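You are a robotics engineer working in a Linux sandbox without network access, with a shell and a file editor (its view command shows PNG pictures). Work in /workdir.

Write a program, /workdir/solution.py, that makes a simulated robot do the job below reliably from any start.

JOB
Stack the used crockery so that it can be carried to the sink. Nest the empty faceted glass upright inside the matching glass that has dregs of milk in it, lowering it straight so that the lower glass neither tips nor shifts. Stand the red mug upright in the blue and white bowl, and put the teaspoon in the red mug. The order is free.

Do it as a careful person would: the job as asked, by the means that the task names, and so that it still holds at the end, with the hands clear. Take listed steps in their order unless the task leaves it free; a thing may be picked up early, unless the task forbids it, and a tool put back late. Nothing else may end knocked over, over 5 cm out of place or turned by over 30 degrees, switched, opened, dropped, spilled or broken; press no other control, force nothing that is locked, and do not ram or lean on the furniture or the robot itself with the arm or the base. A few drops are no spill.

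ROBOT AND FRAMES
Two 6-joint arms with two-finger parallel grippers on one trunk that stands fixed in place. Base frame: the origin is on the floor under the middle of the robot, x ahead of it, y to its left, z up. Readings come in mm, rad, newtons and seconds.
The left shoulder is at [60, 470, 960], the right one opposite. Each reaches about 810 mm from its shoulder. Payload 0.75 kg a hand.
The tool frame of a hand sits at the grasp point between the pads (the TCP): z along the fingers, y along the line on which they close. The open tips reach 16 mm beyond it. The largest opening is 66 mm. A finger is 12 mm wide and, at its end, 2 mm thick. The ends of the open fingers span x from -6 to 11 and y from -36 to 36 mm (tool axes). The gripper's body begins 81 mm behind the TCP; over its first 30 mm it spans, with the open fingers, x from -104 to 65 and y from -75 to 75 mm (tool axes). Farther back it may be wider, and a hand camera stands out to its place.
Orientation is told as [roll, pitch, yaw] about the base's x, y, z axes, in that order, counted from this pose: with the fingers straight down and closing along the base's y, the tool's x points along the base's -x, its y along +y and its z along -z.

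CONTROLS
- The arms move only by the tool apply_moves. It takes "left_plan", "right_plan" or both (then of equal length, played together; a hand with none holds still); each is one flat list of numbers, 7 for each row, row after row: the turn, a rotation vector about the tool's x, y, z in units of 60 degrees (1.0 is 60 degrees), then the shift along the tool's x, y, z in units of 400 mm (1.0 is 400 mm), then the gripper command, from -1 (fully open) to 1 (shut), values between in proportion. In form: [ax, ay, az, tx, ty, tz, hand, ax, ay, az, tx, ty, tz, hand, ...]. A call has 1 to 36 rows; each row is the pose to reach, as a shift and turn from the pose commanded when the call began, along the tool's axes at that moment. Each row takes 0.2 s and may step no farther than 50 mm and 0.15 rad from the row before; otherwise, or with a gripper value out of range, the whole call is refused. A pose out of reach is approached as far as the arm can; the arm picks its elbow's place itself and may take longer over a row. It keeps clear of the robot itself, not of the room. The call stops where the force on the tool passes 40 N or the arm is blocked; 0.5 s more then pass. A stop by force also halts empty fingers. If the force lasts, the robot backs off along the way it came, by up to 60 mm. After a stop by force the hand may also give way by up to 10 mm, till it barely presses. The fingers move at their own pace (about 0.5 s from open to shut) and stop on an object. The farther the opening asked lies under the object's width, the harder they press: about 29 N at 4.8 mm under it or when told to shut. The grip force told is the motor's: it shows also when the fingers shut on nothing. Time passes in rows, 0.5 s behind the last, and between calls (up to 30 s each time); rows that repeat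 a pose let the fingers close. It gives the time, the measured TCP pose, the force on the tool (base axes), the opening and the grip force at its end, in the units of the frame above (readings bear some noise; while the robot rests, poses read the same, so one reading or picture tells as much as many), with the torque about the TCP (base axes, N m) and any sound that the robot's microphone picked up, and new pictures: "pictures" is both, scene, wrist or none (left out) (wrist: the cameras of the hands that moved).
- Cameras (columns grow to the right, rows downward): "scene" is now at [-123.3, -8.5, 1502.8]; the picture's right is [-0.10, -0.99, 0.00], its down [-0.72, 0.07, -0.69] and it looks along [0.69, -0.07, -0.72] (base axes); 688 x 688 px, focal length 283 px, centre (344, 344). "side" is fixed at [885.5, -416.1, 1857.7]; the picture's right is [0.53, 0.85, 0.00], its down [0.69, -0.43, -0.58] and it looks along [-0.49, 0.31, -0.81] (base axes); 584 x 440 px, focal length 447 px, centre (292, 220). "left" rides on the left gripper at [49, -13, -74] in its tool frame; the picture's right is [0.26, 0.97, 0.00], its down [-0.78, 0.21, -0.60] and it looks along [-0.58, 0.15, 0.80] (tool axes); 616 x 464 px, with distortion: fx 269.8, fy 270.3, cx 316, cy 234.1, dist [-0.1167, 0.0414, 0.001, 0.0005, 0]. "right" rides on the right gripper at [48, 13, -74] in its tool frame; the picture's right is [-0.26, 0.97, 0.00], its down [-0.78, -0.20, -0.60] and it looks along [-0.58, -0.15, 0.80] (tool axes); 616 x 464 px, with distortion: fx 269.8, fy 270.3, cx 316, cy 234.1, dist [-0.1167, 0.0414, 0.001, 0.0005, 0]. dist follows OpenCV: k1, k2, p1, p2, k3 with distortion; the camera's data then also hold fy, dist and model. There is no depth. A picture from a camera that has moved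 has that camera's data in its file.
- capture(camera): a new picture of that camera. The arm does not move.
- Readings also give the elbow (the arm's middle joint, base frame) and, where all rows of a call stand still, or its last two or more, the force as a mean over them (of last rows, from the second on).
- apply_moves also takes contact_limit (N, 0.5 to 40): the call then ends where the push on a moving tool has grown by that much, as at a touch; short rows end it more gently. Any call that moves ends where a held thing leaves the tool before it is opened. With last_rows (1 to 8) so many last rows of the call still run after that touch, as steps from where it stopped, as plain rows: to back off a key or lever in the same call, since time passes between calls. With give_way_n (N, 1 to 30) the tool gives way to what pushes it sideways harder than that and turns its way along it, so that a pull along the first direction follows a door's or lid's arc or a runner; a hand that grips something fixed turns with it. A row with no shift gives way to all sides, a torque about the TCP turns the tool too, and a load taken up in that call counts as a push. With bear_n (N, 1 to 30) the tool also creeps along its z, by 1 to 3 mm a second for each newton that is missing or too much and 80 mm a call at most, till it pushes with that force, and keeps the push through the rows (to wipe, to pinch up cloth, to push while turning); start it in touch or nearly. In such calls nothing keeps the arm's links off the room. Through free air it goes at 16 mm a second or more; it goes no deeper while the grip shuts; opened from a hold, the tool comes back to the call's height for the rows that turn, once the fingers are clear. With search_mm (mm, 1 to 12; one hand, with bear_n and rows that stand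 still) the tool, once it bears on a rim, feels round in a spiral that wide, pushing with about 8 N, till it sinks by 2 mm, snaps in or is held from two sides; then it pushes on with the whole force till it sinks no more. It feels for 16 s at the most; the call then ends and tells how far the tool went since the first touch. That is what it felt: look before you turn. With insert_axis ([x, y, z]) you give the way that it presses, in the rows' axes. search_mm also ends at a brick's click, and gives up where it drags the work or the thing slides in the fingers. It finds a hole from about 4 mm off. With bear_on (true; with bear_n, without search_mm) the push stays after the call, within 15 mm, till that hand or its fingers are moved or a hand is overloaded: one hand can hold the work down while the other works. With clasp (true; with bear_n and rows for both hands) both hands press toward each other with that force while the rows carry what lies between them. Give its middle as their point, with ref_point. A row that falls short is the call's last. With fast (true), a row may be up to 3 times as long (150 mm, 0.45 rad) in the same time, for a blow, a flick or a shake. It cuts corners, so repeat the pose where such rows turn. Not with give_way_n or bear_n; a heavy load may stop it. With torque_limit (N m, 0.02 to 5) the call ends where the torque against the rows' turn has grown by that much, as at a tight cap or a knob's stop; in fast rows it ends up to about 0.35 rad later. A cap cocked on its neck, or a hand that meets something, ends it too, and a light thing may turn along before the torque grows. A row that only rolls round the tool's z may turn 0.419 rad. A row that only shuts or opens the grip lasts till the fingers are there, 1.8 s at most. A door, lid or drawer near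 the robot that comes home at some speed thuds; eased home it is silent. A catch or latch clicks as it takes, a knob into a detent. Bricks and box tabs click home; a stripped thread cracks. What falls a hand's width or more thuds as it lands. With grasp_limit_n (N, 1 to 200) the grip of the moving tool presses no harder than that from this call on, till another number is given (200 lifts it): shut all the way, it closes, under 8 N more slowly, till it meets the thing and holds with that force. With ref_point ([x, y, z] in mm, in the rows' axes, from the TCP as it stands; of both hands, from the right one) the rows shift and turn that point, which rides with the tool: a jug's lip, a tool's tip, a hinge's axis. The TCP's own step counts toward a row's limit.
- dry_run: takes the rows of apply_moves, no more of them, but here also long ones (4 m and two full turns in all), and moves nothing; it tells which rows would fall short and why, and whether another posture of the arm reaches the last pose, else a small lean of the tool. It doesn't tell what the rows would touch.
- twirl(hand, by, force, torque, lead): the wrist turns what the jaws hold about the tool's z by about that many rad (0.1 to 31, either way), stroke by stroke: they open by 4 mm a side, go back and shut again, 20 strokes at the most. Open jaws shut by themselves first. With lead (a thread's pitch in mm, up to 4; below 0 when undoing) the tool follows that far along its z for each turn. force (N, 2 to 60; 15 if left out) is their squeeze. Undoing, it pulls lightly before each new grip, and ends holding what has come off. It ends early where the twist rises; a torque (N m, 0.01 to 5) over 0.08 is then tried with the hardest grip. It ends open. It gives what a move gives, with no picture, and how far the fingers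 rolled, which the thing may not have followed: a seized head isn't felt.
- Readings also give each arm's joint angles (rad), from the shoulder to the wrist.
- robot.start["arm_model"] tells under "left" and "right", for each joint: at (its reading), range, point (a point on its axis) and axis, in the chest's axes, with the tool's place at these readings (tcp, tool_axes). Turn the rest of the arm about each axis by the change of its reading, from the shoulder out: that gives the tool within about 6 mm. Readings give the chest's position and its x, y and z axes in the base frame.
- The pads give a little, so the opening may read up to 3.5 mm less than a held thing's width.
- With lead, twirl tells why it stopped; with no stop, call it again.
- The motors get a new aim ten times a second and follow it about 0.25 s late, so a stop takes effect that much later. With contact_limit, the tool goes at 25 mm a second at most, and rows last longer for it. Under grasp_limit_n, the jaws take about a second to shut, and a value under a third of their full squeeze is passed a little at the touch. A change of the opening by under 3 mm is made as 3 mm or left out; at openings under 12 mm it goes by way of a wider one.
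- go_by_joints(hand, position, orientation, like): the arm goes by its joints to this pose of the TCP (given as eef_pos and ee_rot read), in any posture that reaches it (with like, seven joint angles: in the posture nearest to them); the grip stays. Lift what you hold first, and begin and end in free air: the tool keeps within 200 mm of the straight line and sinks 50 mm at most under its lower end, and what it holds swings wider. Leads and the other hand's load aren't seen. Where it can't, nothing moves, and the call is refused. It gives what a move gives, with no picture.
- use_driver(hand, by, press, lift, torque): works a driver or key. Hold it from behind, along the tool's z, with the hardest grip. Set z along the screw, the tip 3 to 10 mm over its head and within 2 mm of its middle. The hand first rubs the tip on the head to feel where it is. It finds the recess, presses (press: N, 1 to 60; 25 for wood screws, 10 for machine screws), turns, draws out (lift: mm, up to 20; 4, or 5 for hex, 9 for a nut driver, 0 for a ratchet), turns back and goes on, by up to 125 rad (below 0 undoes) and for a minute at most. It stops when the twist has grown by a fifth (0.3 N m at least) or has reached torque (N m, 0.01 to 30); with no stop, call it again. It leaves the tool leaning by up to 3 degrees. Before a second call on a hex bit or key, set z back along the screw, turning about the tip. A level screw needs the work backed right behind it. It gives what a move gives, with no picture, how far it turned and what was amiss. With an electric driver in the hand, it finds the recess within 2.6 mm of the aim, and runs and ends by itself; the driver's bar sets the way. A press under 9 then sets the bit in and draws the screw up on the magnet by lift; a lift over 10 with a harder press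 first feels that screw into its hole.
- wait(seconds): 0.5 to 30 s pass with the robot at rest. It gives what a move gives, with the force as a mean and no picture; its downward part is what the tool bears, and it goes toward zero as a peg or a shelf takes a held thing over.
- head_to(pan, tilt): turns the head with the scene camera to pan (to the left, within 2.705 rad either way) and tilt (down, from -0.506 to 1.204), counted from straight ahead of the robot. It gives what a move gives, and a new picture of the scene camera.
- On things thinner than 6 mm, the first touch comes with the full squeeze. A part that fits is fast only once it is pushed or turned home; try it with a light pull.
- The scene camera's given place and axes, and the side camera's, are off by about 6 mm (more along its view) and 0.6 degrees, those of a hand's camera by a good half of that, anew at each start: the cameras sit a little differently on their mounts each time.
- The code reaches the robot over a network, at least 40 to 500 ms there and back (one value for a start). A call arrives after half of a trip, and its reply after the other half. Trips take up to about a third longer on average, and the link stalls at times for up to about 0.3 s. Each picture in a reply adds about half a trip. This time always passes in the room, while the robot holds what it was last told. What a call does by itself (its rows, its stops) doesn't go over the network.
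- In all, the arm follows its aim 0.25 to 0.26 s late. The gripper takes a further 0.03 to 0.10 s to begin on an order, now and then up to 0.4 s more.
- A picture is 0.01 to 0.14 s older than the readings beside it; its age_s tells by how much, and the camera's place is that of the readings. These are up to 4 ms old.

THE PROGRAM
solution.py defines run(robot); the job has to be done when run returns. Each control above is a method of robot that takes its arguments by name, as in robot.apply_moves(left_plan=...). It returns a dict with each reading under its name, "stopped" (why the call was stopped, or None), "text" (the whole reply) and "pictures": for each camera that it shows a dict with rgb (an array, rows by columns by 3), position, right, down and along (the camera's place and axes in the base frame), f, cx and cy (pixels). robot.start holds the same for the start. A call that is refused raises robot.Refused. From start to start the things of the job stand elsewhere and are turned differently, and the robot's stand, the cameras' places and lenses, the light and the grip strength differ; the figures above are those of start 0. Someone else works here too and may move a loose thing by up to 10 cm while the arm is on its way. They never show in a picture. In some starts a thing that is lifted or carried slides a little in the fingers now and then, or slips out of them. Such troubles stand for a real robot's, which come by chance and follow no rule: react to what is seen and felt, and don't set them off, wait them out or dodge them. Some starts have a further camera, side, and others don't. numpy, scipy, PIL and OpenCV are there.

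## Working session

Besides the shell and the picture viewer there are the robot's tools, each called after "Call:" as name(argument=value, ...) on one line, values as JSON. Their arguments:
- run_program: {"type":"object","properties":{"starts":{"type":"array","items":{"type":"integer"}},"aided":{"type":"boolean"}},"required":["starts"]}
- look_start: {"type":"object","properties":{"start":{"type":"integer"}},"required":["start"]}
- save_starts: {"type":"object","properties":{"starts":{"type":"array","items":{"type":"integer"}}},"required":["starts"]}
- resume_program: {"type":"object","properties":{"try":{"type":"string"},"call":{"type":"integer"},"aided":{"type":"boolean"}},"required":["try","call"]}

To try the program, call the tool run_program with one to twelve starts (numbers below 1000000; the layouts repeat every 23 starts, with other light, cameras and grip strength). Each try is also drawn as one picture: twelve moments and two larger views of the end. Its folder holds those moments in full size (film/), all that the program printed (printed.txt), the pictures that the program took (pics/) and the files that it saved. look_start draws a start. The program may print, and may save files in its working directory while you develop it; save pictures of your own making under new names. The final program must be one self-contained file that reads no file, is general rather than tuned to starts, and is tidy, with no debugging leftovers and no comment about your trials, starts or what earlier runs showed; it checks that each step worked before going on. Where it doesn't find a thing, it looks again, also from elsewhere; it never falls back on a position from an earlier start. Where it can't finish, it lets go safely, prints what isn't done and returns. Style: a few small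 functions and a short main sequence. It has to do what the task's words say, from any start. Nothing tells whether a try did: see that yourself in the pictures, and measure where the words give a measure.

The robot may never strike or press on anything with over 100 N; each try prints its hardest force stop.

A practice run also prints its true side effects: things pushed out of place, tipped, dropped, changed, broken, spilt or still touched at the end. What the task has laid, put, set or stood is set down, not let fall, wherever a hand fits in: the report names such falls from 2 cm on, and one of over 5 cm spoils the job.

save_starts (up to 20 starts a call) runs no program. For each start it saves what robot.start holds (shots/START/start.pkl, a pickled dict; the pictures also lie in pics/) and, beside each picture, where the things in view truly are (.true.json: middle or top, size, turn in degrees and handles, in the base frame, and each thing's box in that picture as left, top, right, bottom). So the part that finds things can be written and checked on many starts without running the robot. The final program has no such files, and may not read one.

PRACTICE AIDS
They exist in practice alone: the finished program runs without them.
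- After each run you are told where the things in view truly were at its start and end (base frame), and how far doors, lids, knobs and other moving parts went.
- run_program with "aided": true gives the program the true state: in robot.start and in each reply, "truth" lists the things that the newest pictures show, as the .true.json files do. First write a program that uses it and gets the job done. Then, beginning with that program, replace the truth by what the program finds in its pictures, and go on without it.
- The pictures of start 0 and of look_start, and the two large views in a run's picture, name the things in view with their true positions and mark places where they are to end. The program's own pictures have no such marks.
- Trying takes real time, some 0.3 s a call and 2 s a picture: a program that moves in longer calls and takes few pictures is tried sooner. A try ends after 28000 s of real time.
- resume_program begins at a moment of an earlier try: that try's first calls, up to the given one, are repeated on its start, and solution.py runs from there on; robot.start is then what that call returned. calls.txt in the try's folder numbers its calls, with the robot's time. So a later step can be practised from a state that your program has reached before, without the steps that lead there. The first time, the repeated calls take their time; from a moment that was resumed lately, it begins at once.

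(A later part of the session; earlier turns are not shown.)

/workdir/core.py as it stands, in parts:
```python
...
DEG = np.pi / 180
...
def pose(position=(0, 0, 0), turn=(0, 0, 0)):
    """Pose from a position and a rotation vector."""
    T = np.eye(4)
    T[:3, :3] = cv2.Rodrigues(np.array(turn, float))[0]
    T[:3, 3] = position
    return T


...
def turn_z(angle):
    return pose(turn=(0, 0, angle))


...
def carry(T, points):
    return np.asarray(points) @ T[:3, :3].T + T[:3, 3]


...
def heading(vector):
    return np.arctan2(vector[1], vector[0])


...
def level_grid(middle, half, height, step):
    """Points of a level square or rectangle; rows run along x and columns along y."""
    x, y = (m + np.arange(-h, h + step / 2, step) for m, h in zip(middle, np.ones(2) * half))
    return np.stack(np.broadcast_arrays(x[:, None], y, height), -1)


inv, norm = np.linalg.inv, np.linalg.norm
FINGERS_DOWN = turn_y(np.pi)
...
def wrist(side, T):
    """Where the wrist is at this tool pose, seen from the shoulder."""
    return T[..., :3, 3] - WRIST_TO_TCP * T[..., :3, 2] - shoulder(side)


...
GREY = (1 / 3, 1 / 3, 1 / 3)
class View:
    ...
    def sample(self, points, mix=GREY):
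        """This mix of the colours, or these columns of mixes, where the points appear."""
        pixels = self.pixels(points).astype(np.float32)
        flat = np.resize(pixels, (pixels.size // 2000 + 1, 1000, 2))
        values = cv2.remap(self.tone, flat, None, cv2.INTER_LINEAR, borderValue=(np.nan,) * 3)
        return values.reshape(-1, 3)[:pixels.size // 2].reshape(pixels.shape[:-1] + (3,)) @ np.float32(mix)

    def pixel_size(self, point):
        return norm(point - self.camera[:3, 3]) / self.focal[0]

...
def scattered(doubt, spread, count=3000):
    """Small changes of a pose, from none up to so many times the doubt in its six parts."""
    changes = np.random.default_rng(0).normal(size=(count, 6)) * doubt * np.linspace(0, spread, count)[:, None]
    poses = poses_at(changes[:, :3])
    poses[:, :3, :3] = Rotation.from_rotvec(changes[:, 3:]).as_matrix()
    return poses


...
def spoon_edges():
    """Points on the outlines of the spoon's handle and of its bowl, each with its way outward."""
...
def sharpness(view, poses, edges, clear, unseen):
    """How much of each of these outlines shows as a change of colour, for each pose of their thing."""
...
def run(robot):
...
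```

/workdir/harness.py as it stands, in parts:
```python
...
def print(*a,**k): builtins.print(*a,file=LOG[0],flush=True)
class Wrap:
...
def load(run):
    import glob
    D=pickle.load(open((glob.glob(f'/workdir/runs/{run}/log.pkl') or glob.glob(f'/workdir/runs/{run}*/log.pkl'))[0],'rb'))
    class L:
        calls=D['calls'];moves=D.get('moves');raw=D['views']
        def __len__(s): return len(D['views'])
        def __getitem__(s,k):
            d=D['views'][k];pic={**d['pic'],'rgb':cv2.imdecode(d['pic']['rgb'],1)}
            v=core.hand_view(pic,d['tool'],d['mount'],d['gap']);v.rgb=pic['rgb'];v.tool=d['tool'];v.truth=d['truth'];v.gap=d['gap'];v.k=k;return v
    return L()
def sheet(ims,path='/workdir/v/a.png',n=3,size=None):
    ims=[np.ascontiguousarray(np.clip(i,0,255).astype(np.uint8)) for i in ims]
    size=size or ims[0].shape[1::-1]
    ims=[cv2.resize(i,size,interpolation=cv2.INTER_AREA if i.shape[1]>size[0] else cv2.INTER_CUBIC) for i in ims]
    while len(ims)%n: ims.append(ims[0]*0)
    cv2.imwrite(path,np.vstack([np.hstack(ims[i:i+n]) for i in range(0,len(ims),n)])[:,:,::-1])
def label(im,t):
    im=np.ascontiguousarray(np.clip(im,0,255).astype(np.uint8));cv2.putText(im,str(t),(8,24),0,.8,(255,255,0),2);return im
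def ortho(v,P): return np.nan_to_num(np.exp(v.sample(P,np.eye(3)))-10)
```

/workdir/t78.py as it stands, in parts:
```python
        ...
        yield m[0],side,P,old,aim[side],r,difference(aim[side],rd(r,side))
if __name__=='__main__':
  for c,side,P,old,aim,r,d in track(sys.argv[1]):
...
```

```bash
cd /workdir && grep -n -i "spoon" runs/048_start234/log.txt | cut -c1-170 | awk 'NR<14 || /located|overview|PLAN/ || !/None/'
```

```text
5:overview teaspoon [array([291., 123.]), array([418., -43.]), array([276.,  35.])]
67:  IS_IN v32 teaspoon False 1.0 [291.2 123.  920. ] yaw -100 tilt 0.0 False
68: v33 c139 teaspoon: a=0.85 [299.9 129.2 920. ] yaw -98 tilt 0.0 d [0.3 2.2 0. ] | err [1.9 1.2 0. ] true yaw -99.0 tilt 0
69: v34 c141 teaspoon: a=0.62 None  | err [1.9 1.2 0. ] true yaw -99.0 tilt 0
70: v33 c141 teaspoon: a=0.47 None  | err [ -2.8 -95.5   0. ] true yaw -99.0 tilt 0
71: v33 c141 teaspoon: a=0.63 None  | err [-46.3  63.5   0. ] true yaw -99.0 tilt 0
72:overview teaspoon [array([293., 123.]), array([276.,  43.]), array([491.,  59.])]
73: v35 c145 teaspoon: a=0.82 [299.2 127.4 920. ] yaw -98 tilt 0.0 d [-0.6 -2.6  0. ] | err [ 1.2 -0.6  0. ] true yaw -99.0 tilt 0
74: v36 c147 teaspoon: a=0.76 None  | err [ 1.2 -0.6  0. ] true yaw -99.0 tilt 0
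75: v35 c147 teaspoon: a=0.37 None  | err [-17.6 -97.    0. ] true yaw -99.0 tilt 0
76: v35 c147 teaspoon: a=0.68 None  | err [-79.1 -40.    0. ] true yaw -99.0 tilt 0
77: v37 c149 teaspoon: a=0.82 [299.3 126.1 920. ] yaw -98 tilt 0.0 d [-0.1  2.2  0. ] | err [ 1.3 -1.9  0. ] true yaw -99.0 tilt 0
78: v38 c151 teaspoon: a=0.72 None  | err [ 1.3 -1.9  0. ] true yaw -99.0 tilt 0
89: v41 c158 teaspoon: a=0.74 [ 490.6 -369.9  920. ] yaw 171 tilt 0.0 d [13.1 -7.9  0. ] | err [ 192.6 -497.9    0. ] true yaw -99.0 tilt 0
92: v43 c163 teaspoon: a=0.74 [ 263.6 -186.2  920. ] yaw -94 tilt 0.0 d [ 0.6 -1.7  0. ] | err [ -34.4 -314.2    0. ] true yaw -99.0 tilt 0
94: v43 c165 teaspoon: a=0.62 [ 216.9 -197.4  920. ] yaw 89 tilt 0.0 d [ 1.9 -5.4  0. ] | err [ -81.1 -325.4    0. ] true yaw -99.0 tilt 0
105:Trouble: the teaspoon is nowhere to be seen.
109:  IS_IN v50 teaspoon False 1.0 [291.2 123.  920. ] yaw -100 tilt 0.0 False
110: v51 c179 teaspoon: a=0.86 [299.7 127.2 920. ] yaw -98 tilt 0.0 d [0.  0.2 0. ] | err [ 1.7 -0.8  0. ] true yaw -99.0 tilt 0
114:overview teaspoon [array([293., 123.]), array([276.,  43.]), array([493.,  59.])]
115: v53 c185 teaspoon: a=0.82 [299.9 126.8 920. ] yaw -98 tilt 0.0 d [ 0.  -0.2  0. ] | err [ 1.9 -1.2  0. ] true yaw -99.0 tilt 0
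119: v55 c189 teaspoon: a=0.83 [299.4 126.6 920. ] yaw -98 tilt 0.0 d [-0.   2.6  0. ] | err [ 1.4 -1.4  0. ] true yaw -99.0 tilt 0
132: v60 c201 teaspoon: a=0.82 [ 261.4 -173.   920. ] yaw 99 tilt 0.0 d [-1.6 -9.5  0. ] | err [ -36.6 -301.     0. ] true yaw -99.0 tilt 0
134: v60 c203 teaspoon: a=0.68 [ 268.5 -101.2  920. ] yaw 91 tilt 0.0 d [ 5.5 15.8  0. ] | err [ -29.5 -229.2    0. ] true yaw -99.0 tilt 0
136: v60 c205 teaspoon: a=0.63 [ 217.  -205.7  920. ] yaw 88 tilt 0.0 d [ 2.  -6.2  0. ] | err [ -81.  -333.7    0. ] true yaw -99.0 tilt 0
147:Trouble: the teaspoon is nowhere to be seen.
151:  IS_IN v68 teaspoon False 1.0 [291.2 123.  920. ] yaw -100 tilt 0.0 False
152: v69 c219 teaspoon: a=0.85 [299.9 127.  920. ] yaw -98 tilt 0.0 d [0.2 1.4 0. ] | err [ 1.9 -1.   0. ] true yaw -99.0 tilt 0
156:overview teaspoon [array([293., 123.]), array([278.,  42.]), array([491.,  40.])]
157: v71 c225 teaspoon: a=0.82 [298.6 127.  920. ] yaw -97 tilt 0.0 d [-1.2 -1.6  0. ] | err [ 0.6 -1.   0. ] true yaw -99.0 tilt 0
158: v72 c227 teaspoon: a=0.79 [300.1 127.6 920. ] yaw -98 tilt 0.0 d [1.5 0.7 0. ] | err [ 2.1 -0.4  0. ] true yaw -99.0 tilt 0
159:  located teaspoon [300.1 127.6 920. ] yaw -98 tilt 0.0 | err [ 2.1 -0.4  0. ] true yaw -99.0 tilt 0
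160:PLAN t478 teaspoon left tilt -35 [-0.7  0.   2.1 -0.7  0.8  1.6]  [ 1.7 -0.1 -0.2 -3.5  0.9 -2.8] [-0.9  0.   1.6] 125
161: v73 c230 teaspoon: a=0.73 [299.6 126.  920. ] yaw -98 tilt 0.0 d [-0.5 -1.6  0. ] | err [ 1.6 -2.   0. ] true yaw -99.0 tilt 0
162: v74 c232 teaspoon: a=0.68 [299.5 128.6 920. ] yaw -98 tilt 0.0 d [-0.1  2.6  0. ] | err [1.5 0.6 0. ] true yaw -99.0 tilt 0
164: v75 c247 HELD teaspoon: a=0.97 [300.  127.  931.5] yaw -98 tilt 0.6 hold [-22.1   0.3  37.6] chg [-2.7  0.3  1.9  0.  -0.   0. ] | err [ 2.  -2.  -0.5] true yaw -99.
167: v76 c249 HELD teaspoon: a=1.00 [ 411.1  353.3 1144.1] yaw -179 tilt 79.3 hold [-17.4  -0.3  34.4] chg [ 4.6 -0.7 -3.3  0.  -0.   0. ] | err [4.1 0.3 7.1] true yaw 18
172:  IS_IN v77 teaspoon True 0.98 [ 411.2  356.4 1006.8] yaw 180 tilt 80.0 [('facet', 443, -378, 998, 1), ('facet', 443, -378, 965, 0), ('mug', 407, 337, 981, 2), ('cere
```

```bash
cd /workdir && cat > t89.py <<'E'
import sys
from harness import *
from core import *
np.set_printoptions(precision=3)
V=load(sys.argv[1])
for m in V.moves:
    if int(sys.argv[2])<=m[0]<=int(sys.argv[3]) and m[1]=='apply_moves':
        r=m[3]
        side='left' if 'left_plan' in m[2] else 'right'
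        P=m[2][side+'_plan'].reshape(-1,7)
        T=pose(r[side+'_eef_pos']);T[:3,:3]=Rotation.from_euler('xyz',r[side+'_ee_rot']).as_matrix();T=T@FINGERS_DOWN
        print(m[0],r.get('time'),r.get(side+'_eef_pos'),'wr',round(norm(wrist(side,T))),r.get(side+'_finger_gap'),r.get(side+'_contact_force'),np.array(r[side+'_joint angles']),len(P),np.round(P[-1,:6]*[60,60,60,400,400,400],1),r.get('stopped'))
E
python3 t89.py 048_start230 100 134
```

```text
100 205.2 [478.1, -66.7, 1114.3] wr 549 65.9 [-9.5, -9.1, -4.5] [ 0.775  0.349  0.     1.065 -0.026  1.044  1.161] 14 [ 0.1 -0.4 69.5 -6.7 -9.5 76.4] None
102 210.4 [480.6, -19.4, 1096.1] wr 579 65.9 [5.4, 4.4, 7.2] [0.745 0.548 0.    0.794 0.251 1.175 2.677] 20 [ 8.8 13.1 94.5 25.  25.8 33.5] None
104 212.9 [495.4, -5.7, 1053.9] wr 576 65.9 [4.3, 4.5, 7.7] [0.745 0.611 0.    0.833 0.267 1.072 2.648] 6 [  0.2   0.   -0.2 -13.8   7.   48.9] None
106 214.9 [495.6, -5.7, 1052.0] wr 575 27.9 [-3.1, -2.5, 3.0] [0.744 0.614 0.    0.833 0.269 1.07  2.646] 3 [ 0.  0. -0.  0.  0.  0.] None
107 216.3 [502.4, 2.3, 1030.3] wr 576 27.9 [-16.7, -13.6, -4.4] [0.744 0.66  0.    0.827 0.283 1.035 2.623] 4 [-0.   0.6 -0.2 -2.9  3.3 20.4] None
108 217.8 [502.2, 2.0, 1028.4] wr 574 27.9 [25.7, 23.5, 6.3] [0.744 0.654 0.    0.845 0.29  1.019 2.613] 5 [ -0.7   1.9  -0.7   9.5  -1.9 -19. ] None
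109 219.0 [502.7, 1.4, 1025.7] wr 573 27.9 [8.2, 8.5, -0.4] [0.742 0.651 0.    0.86  0.288 1.007 2.621] 3 [-0.2 -0.1  0.4 -3.1 -0.   3.2] None
110 220.2 [502.9, 1.2, 1023.2] wr 572 27.9 [21.9, 18.8, 6.6] [0.742 0.649 0.    0.869 0.288 0.997 2.62 ] 3 [ 0.  -0.  -0.  -3.2 -0.2  3.9] None
111 221.3 [502.8, 0.9, 1017.6] wr 570 27.9 [22.3, 21.9, 6.1] [0.742 0.649 0.    0.888 0.29  0.983 2.615] 3 [ 0.   0.  -0.  -2.8 -0.2  3.4] None
112 222.5 [502.6, 0.5, 1013.7] wr 568 27.9 [23.3, 21.0, 6.1] [0.742 0.648 0.    0.902 0.291 0.97  2.611] 3 [ 0.   0.  -0.  -2.  -0.2  2.4] None
113 223.6 [502.9, 0.9, 1011.5] wr 567 27.9 [21.7, 20.5, 5.5] [0.742 0.648 0.    0.913 0.295 0.96  2.606] 3 [ 0.   0.  -0.  -1.9 -0.1  2.3] None
114 224.8 [502.5, 0.9, 1008.4] wr 566 27.9 [21.7, 20.1, 6.1] [0.742 0.648 0.    0.923 0.297 0.949 2.602] 3 [ 0.  -0.   0.  -2.2 -0.1  2.8] None
115 225.9 [503.3, 1.0, 1004.4] wr 564 27.9 [22.3, 19.8, 5.5] [0.742 0.646 0.    0.939 0.3   0.932 2.597] 3 [ 0.1 -0.2  0.  -3.3 -0.2  4.3] None
116 227.3 [503.2, 0.8, 1005.3] wr 564 8.0 [21.3, 17.4, 4.8] [0.742 0.644 0.    0.942 0.3   0.929 2.597] 3 [ 0.  0. -0.  0.  0.  0.] None
117 229.5 [503.9, -1.0, 1017.3] wr 569 7.1 [-16.0, -15.3, -10.8] [0.742 0.644 0.    0.897 0.281 0.976 2.63 ] 8 [-0.1 -0.7  0.6  5.6  2.1 -4.2] None
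119 232.1 [475.3, 1.0, 1024.2] wr 577 5.9 [4.1, 3.9, -9.3] [0.773 0.654 0.    0.815 0.26  1.155 2.498] 8 [  3.3  -3.7 -11.2   9.6 -28.  -30.8] None
121 235.2 [485.0, -17.5, 1030.5] wr 578 5.9 [10.4, 9.8, -5.8] [0.775 0.639 0.    0.806 0.138 1.194 2.702] 10 [ -5.3  -4.2   8.9 -12.5  13.8 -11.8] None
122 236.4 [488.1, -15.8, 1019.6] wr 577 5.9 [-16.1, -15.1, -8.7] [0.777 0.651 0.    0.819 0.129 1.169 2.705] 3 [  0.7  -2.5   0.3 -15.1  -1.   37.2] None
123 237.6 [487.0, -14.9, 1023.4] wr 577 5.9 [8.5, 6.7, -6.8] [0.778 0.648 0.    0.812 0.129 1.173 2.704] 3 [ -0.9   3.   -0.7  15.4   0.6 -33.7] None
124 239.1 [487.3, -14.2, 1020.0] wr 576 5.9 [25.7, 24.2, 5.3] [0.78  0.646 0.    0.827 0.131 1.157 2.7  ] 5 [-0.1 -0.3  0.1 -5.4 -0.5  8.3] None
125 240.3 [500.4, -0.2, 1043.2] wr 596 5.9 [-25.2, -25.4, -16.1] [0.78  0.756 0.    0.565 0.129 1.272 2.71 ] 3 [ 0.1 -0.   0.1 17.4  9.7 12.6] None
126 241.2 [500.4, -0.3, 1066.8] wr 605 5.9 [-3.3, -3.8, -2.0] [0.78  0.866 0.    0.269 0.124 1.454 2.737] 1 [ -0.1   0.    0.2  11.8   2.5 -19.7] None
127 243.7 [470.5, -31.5, 1068.4] wr 577 5.5 [0.7, 1.2, -10.4] [0.78  0.555 0.    0.82  0.122 1.257 2.714] 8 [ -0.2  -0.2   0.1 -23.2 -13.3 -46.7] None
128 245.6 [486.4, -16.0, 1019.4] wr 577 5.5 [-16.1, -15.9, -6.6] [0.78  0.651 0.    0.815 0.126 1.178 2.705] 7 [  1.2  -2.1  -0.  -15.7   1.9  76.9] None
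129 246.8 [487.0, -14.1, 1024.8] wr 578 5.5 [-10.2, -9.2, -13.7] [0.78  0.653 0.    0.799 0.131 1.18  2.697] 3 [ -0.8   2.2  -0.5  10.6   0.9 -22.3] None
130 247.9 [486.7, -15.5, 1019.5] wr 577 5.5 [26.1, 25.0, 5.7] [0.78  0.651 0.    0.817 0.127 1.173 2.705] 3 [-0.1 -0.4  0.4 -2.9 -0.5 -2.3] None
131 249.5 [486.3, -15.3, 1013.8] wr 574 5.5 [24.5, 24.6, 5.4] [0.78  0.644 0.    0.848 0.131 1.148 2.698] 5 [ 0.2  0.  -0.3 -2.8 -2.   6. ] None
132 250.7 [499.9, -1.0, 1037.2] wr 594 5.5 [-6.3, -5.4, -1.8] [0.78  0.749 0.    0.593 0.129 1.258 2.71 ] 3 [-0.2  0.4  0.  18.5 10.1 12.6] None
133 251.4 [500.1, -0.3, 1060.1] wr 603 5.5 [-21.2, -19.9, -13.6] [0.78  0.819 0.    0.386 0.127 1.389 2.726] 1 [ -0.1  -0.    0.1  10.8   2.2 -18.7] None
134 253.3 [474.3, -27.4, 1062.3] wr 578 5.5 [16.0, 15.9, 0.0] [0.78  0.574 0.    0.81  0.126 1.243 2.714] 6 [ -0.1  -0.2   0.1 -19.5 -13.1 -44.5] None
```

```bash
cd /workdir && cat > t90.py <<'E'
import sys
from harness import *
from core import *
V=load(sys.argv[1]);ims=[]
for k in map(int,sys.argv[2:]):
    v=V[k];t=[t for t in v.truth if t['name']=='teaspoon']
    c=[c for c in V.calls if c[2]==k and c[1]=='teaspoon'][0]
    near=c[3]
    for spread in (2.5,.5):
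        poses=near@scattered((4,2,0,0,0,2*DEG),spread);sc=sharpness(v,poses,spoon_edges(),.3,.65);i=sc.sum(1).argmax();near=poses[i]
    print(k,sc[i].round(2).tolist(),round(v.pixel_size(near[:3,3]),2))
    P=level_grid((0,0),(85,30),8,.25);im=ortho(v,carry(near,P)).transpose(1,0,2)*1.3
    ims.append(label(im,k))
sheet(ims,n=2)
E
python3 - <<'E'
import subprocess
print(subprocess.run('cd /workdir; sed -i "s/^from core import \*/from core import *\\nimport builtins; print=builtins.print/" t90.py; python3 t90.py 048_start234 33 34 35 36 37 38 72 74',shell=True,capture_output=True,text=True))
E
```

```text
CompletedProcess(args='cd /workdir; sed -i "s/^from core import \\*/from core import *\\nimport builtins; print=builtins.print/" t90.py; python3 t90.py 048_start234 33 34 35 36 37 38 72 74', returncode=0, stdout='33 [0.8500000238418579, 0.8999999761581421] 1.04\n34 [0.6700000166893005, 0.8100000023841858] 0.95\n35 [0.8199999928474426, 0.9599999785423279] 1.03\n36 [0.75, 0.8100000023841858] 0.96\n37 [0.9100000262260437, 0.8199999928474426] 1.01\n38 [0.7200000286102295, 0.8199999928474426] 0.95\n72 [0.7799999713897705, 0.8100000023841858] 0.97\n74 [0.9599999785423279, 0.699999988079071] 0.59\n', stderr='')<stdin>:2: SyntaxWarning: invalid escape sequence '\*'
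```

View /workdir/v/a.png

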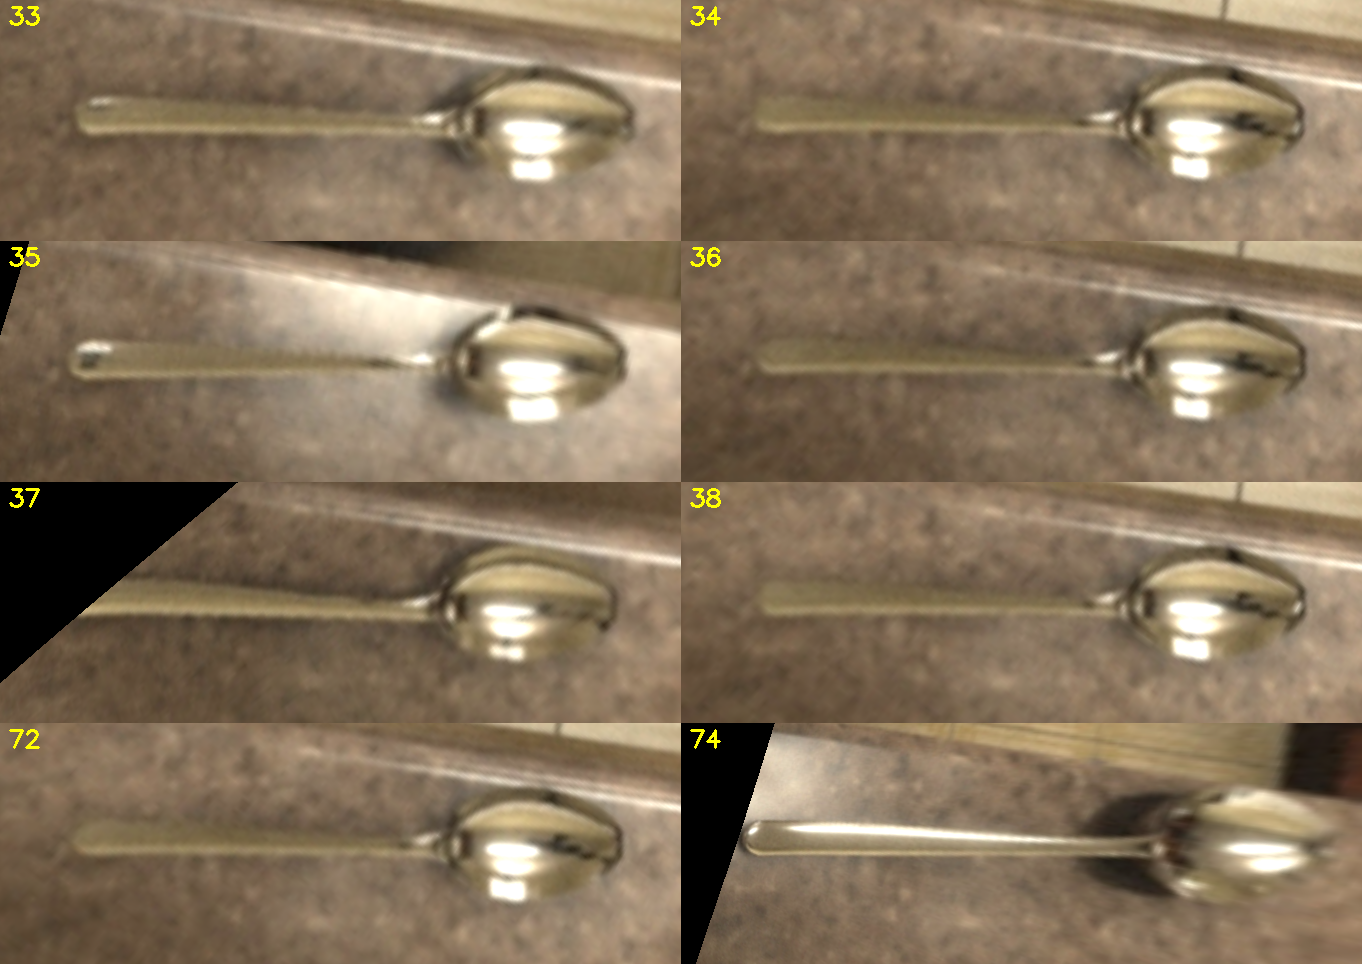

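```bash
cd /workdir; cat > t91.py <<'E'
import glob,os,builtins,sys,pickle
from harness import *
from core import *
from multiprocessing import Pool
MIX={'rgb':np.eye(3),
 'op1':np.array([np.multiply(GREY,1.73),(-2,2,0),(0,1.5,-1.5)]).T,
 'op2':np.array([np.multiply(GREY,1.73),(-3,3,0),(0,2,-2)]).T,
 'op3':np.array([np.multiply(GREY,1.73),(-4,4,0),(0,3,-3)]).T,
 'op4':np.array([np.multiply(GREY,1.73),(-2,4,-2)]).T,
 }
def sharp(view,poses,edges,clear,unseen,mix,w=1):
    points,out=edges
    width=w*max(0.7,view.pixel_size(poses[0,:3,3]))
    a,b=(view.sample((points+s*width*out)@poses[:,None,:3,:3].swapaxes(2,3)+poses[:,None,None,:3,3],mix) for s in(-1,1))
    return np.nan_to_num(np.minimum(norm(b-a,axis=-1)/clear,1),nan=unseen).mean(-1)
S={s:scattered((4,2,0,0,0,2*DEG),s) for s in (2.5,.5)}
def one(n):
    try: V=load(n)
    except Exception: return []
    out=[];cache={}
    calls=[c for c in V.calls if c[0]=='measure' and c[1]=='teaspoon']
    for kind,name,k,near,T in calls[:60]:
        try: v=cache.get(k) or V[k]
        except Exception: continue
        cache={k:v}
        t=[t for t in v.truth if t['name']=='teaspoon']
        if t and (t[0]['centre'][2]>935): continue
        row={}
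        for m,mix in MIX.items():
            P=near
            for s in(2.5,.5):
                poses=P@S[s];sc=sharp(v,poses,spoon_edges(),.3,.65,mix);i=sc.sum(1).argmax();P=poses[i]
            e=(999,999,999) if not t else (*carry(inv(pose((*t[0]['centre'][:2],920))@turn_z(t[0]['yaw']*DEG)),P[:3,3])[:2],(heading(P[:,0])/DEG-t[0]['yaw']+180)%360-180)
            row[m]=(*sc[i],*e)
        out.append((n,k,v.pixel_size(near[:3,3]),row,near))
    return out
if __name__=='__main__':
    names=[os.path.basename(d) for d in sorted(glob.glob('runs/*')) if int(os.path.basename(d)[:3])>=12 and os.path.exists(d+'/log.pkl')]
    with Pool(4) as P: R=sum(P.map(one,names,1),[])
    pickle.dump(R,open('t91.pkl','wb'));builtins.print(len(R))
E
time python3 t91.py
```

```text
919
real	2m16.351s
user	3m55.118s
sys	0m28.243s
```

```bash
cd /workdir && cat > t92.py <<'E'
import pickle,numpy as np
np.set_printoptions(suppress=True,precision=2,linewidth=200)
R=pickle.load(open('t91.pkl','rb'))
for m in R[0][3]:
    A=np.array([r[3][m] for r in R]);ref=np.array([r[3]['rgb'] for r in R]);ref2=np.array([r[3]['op2'] for r in R])
    def good(A): return (abs(A[:,2])<9)&(abs(A[:,3])<7)&(abs(A[:,4])<8)
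    tr=good(ref)|good(ref2);fa=((np.hypot(A[:,2],A[:,3])>20)|(abs(A[:,4])>25))&~tr
    print(m,'true',tr.sum(),'false',fa.sum(),'lost',(tr&~good(A)).sum())
    print('   true handle pct',np.percentile(A[tr,0],[0,1,3,10,50]),'bowl',np.percentile(A[tr,1],[0,1,3,10,50]),'err sd',A[tr&good(A),2:].std(0))
    print('   false handle pct',np.percentile(A[fa,0],[50,80,90,97,100]),'bowl',np.percentile(A[fa,1],[50,80,90,97,100]))
    for th in ((.78,.6),(.72,.6),(.8,.65),(.83,.68),(.86,.7),(.88,.72),(.9,.75)):
        ok=(A[:,:2]>th).all(1);print('    ',th,'miss',(tr&~ok).sum(),'false pass',(fa&ok).sum(),end=';')
    print()
E
python3 t92.py
```

```text
rgb true 675 false 187 lost 4
   true handle pct [0.67 0.72 0.77 0.84 0.96] bowl [0.59 0.65 0.68 0.76 0.86] err sd [1.96 2.92 0.94]
   false handle pct [0.65 0.78 0.84 0.91 0.95] bowl [0.65 0.76 0.81 0.89 0.98]
     (0.78, 0.6) miss 23 false pass 21;     (0.72, 0.6) miss 8 false pass 32;     (0.8, 0.65) miss 42 false pass 14;     (0.83, 0.68) miss 80 false pass 9;     (0.86, 0.7) miss 126 false pass 5;     (0.88, 0.72) miss 175 false pass 3;     (0.9, 0.75) miss 222 false pass 1;
op1 true 675 false 187 lost 3
   true handle pct [0.69 0.77 0.8  0.85 0.96] bowl [0.61 0.68 0.72 0.79 0.88] err sd [1.94 2.92 0.86]
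   false handle pct [0.67 0.82 0.9  0.96 0.98] bowl [0.66 0.79 0.83 0.91 0.99]
     (0.78, 0.6) miss 12 false pass 30;     (0.72, 0.6) miss 1 false pass 48;     (0.8, 0.65) miss 26 false pass 22;     (0.83, 0.68) miss 45 false pass 19;     (0.86, 0.7) miss 95 false pass 16;     (0.88, 0.72) miss 148 false pass 13;     (0.9, 0.75) miss 182 false pass 9;
op2 true 675 false 187 lost 3
   true handle pct [0.7  0.8  0.82 0.87 0.97] bowl [0.65 0.7  0.75 0.81 0.91] err sd [1.94 2.94 0.84]
   false handle pct [0.69 0.85 0.91 0.98 0.99] bowl [0.69 0.81 0.88 0.93 0.99]
     (0.78, 0.6) miss 4 false pass 47;     (0.72, 0.6) miss 1 false pass 62;     (0.8, 0.65) miss 11 false pass 31;     (0.83, 0.68) miss 28 false pass 26;     (0.86, 0.7) miss 60 false pass 21;     (0.88, 0.72) miss 108 false pass 17;     (0.9, 0.75) miss 151 false pass 15;
op3 true 675 false 187 lost 8
   true handle pct [0.73 0.84 0.85 0.89 0.98] bowl [0.65 0.74 0.8  0.85 0.94] err sd [1.97 2.91 0.86]
   false handle pct [0.74 0.87 0.94 0.99 1.  ] bowl [0.74 0.85 0.91 0.97 0.99]
     (0.78, 0.6) miss 1 false pass 61;     (0.72, 0.6) miss 0 false pass 80;     (0.8, 0.65) miss 4 false pass 46;     (0.83, 0.68) miss 8 false pass 40;     (0.86, 0.7) miss 31 false pass 30;     (0.88, 0.72) miss 66 false pass 22;     (0.9, 0.75) miss 91 false pass 20;
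op4 true 675 false 187 lost 1
   true handle pct [0.7  0.79 0.82 0.87 0.97] bowl [0.63 0.68 0.74 0.8  0.9 ] err sd [1.94 2.94 0.94]
   false handle pct [0.67 0.83 0.89 0.97 0.98] bowl [0.67 0.8  0.85 0.93 0.99]
     (0.78, 0.6) miss 5 false pass 33;     (0.72, 0.6) miss 1 false pass 48;     (0.8, 0.65) miss 13 false pass 25;     (0.83, 0.68) miss 30 false pass 18;     (0.86, 0.7) miss 68 false pass 17;     (0.88, 0.72) miss 118 false pass 15;     (0.9, 0.75) miss 161 false pass 10;
```

```bash
cd /workdir && cat > t93.py <<'E'
import builtins
from harness import *
from core import *
R=pickle.load(open('t91.pkl','rb'));m='op4'
A=np.array([r[3][m] for r in R]);ref=np.array([r[3]['rgb'] for r in R])
def good(A): return (abs(A[:,2])<9)&(abs(A[:,3])<7)&(abs(A[:,4])<8)
tr=good(ref)|good(A);fa=((np.hypot(A[:,2],A[:,3])>20)|(abs(A[:,4])>25))&~tr
ok=(A[:,:2]>(.78,.6)).all(1);ims=[];L={}
for i in np.r_[np.nonzero(fa&ok)[0],np.nonzero(tr&~ok)[0]]:
    n,k,px,row,near=R[i]
    if n not in L: L={n:load(n)}
    v=L[n][k];P=level_grid((0,0),(85,35),8,.6)
    im=np.ascontiguousarray(np.clip(ortho(v,carry(near,P)).transpose(1,0,2)*1.3,0,255).astype(np.uint8))
    cv2.putText(im,f'{"T" if tr[i] else "F"} {n[:3]}_{n[9:]} v{k} {A[i,0]:.2f} {A[i,1]:.2f} x{near[0,3]:.0f}',(2,12),0,.42,(255,255,0),1);ims.append(im)
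sheet(ims,n=5)
E
python3 t93.py
```

```text
(no output)
```

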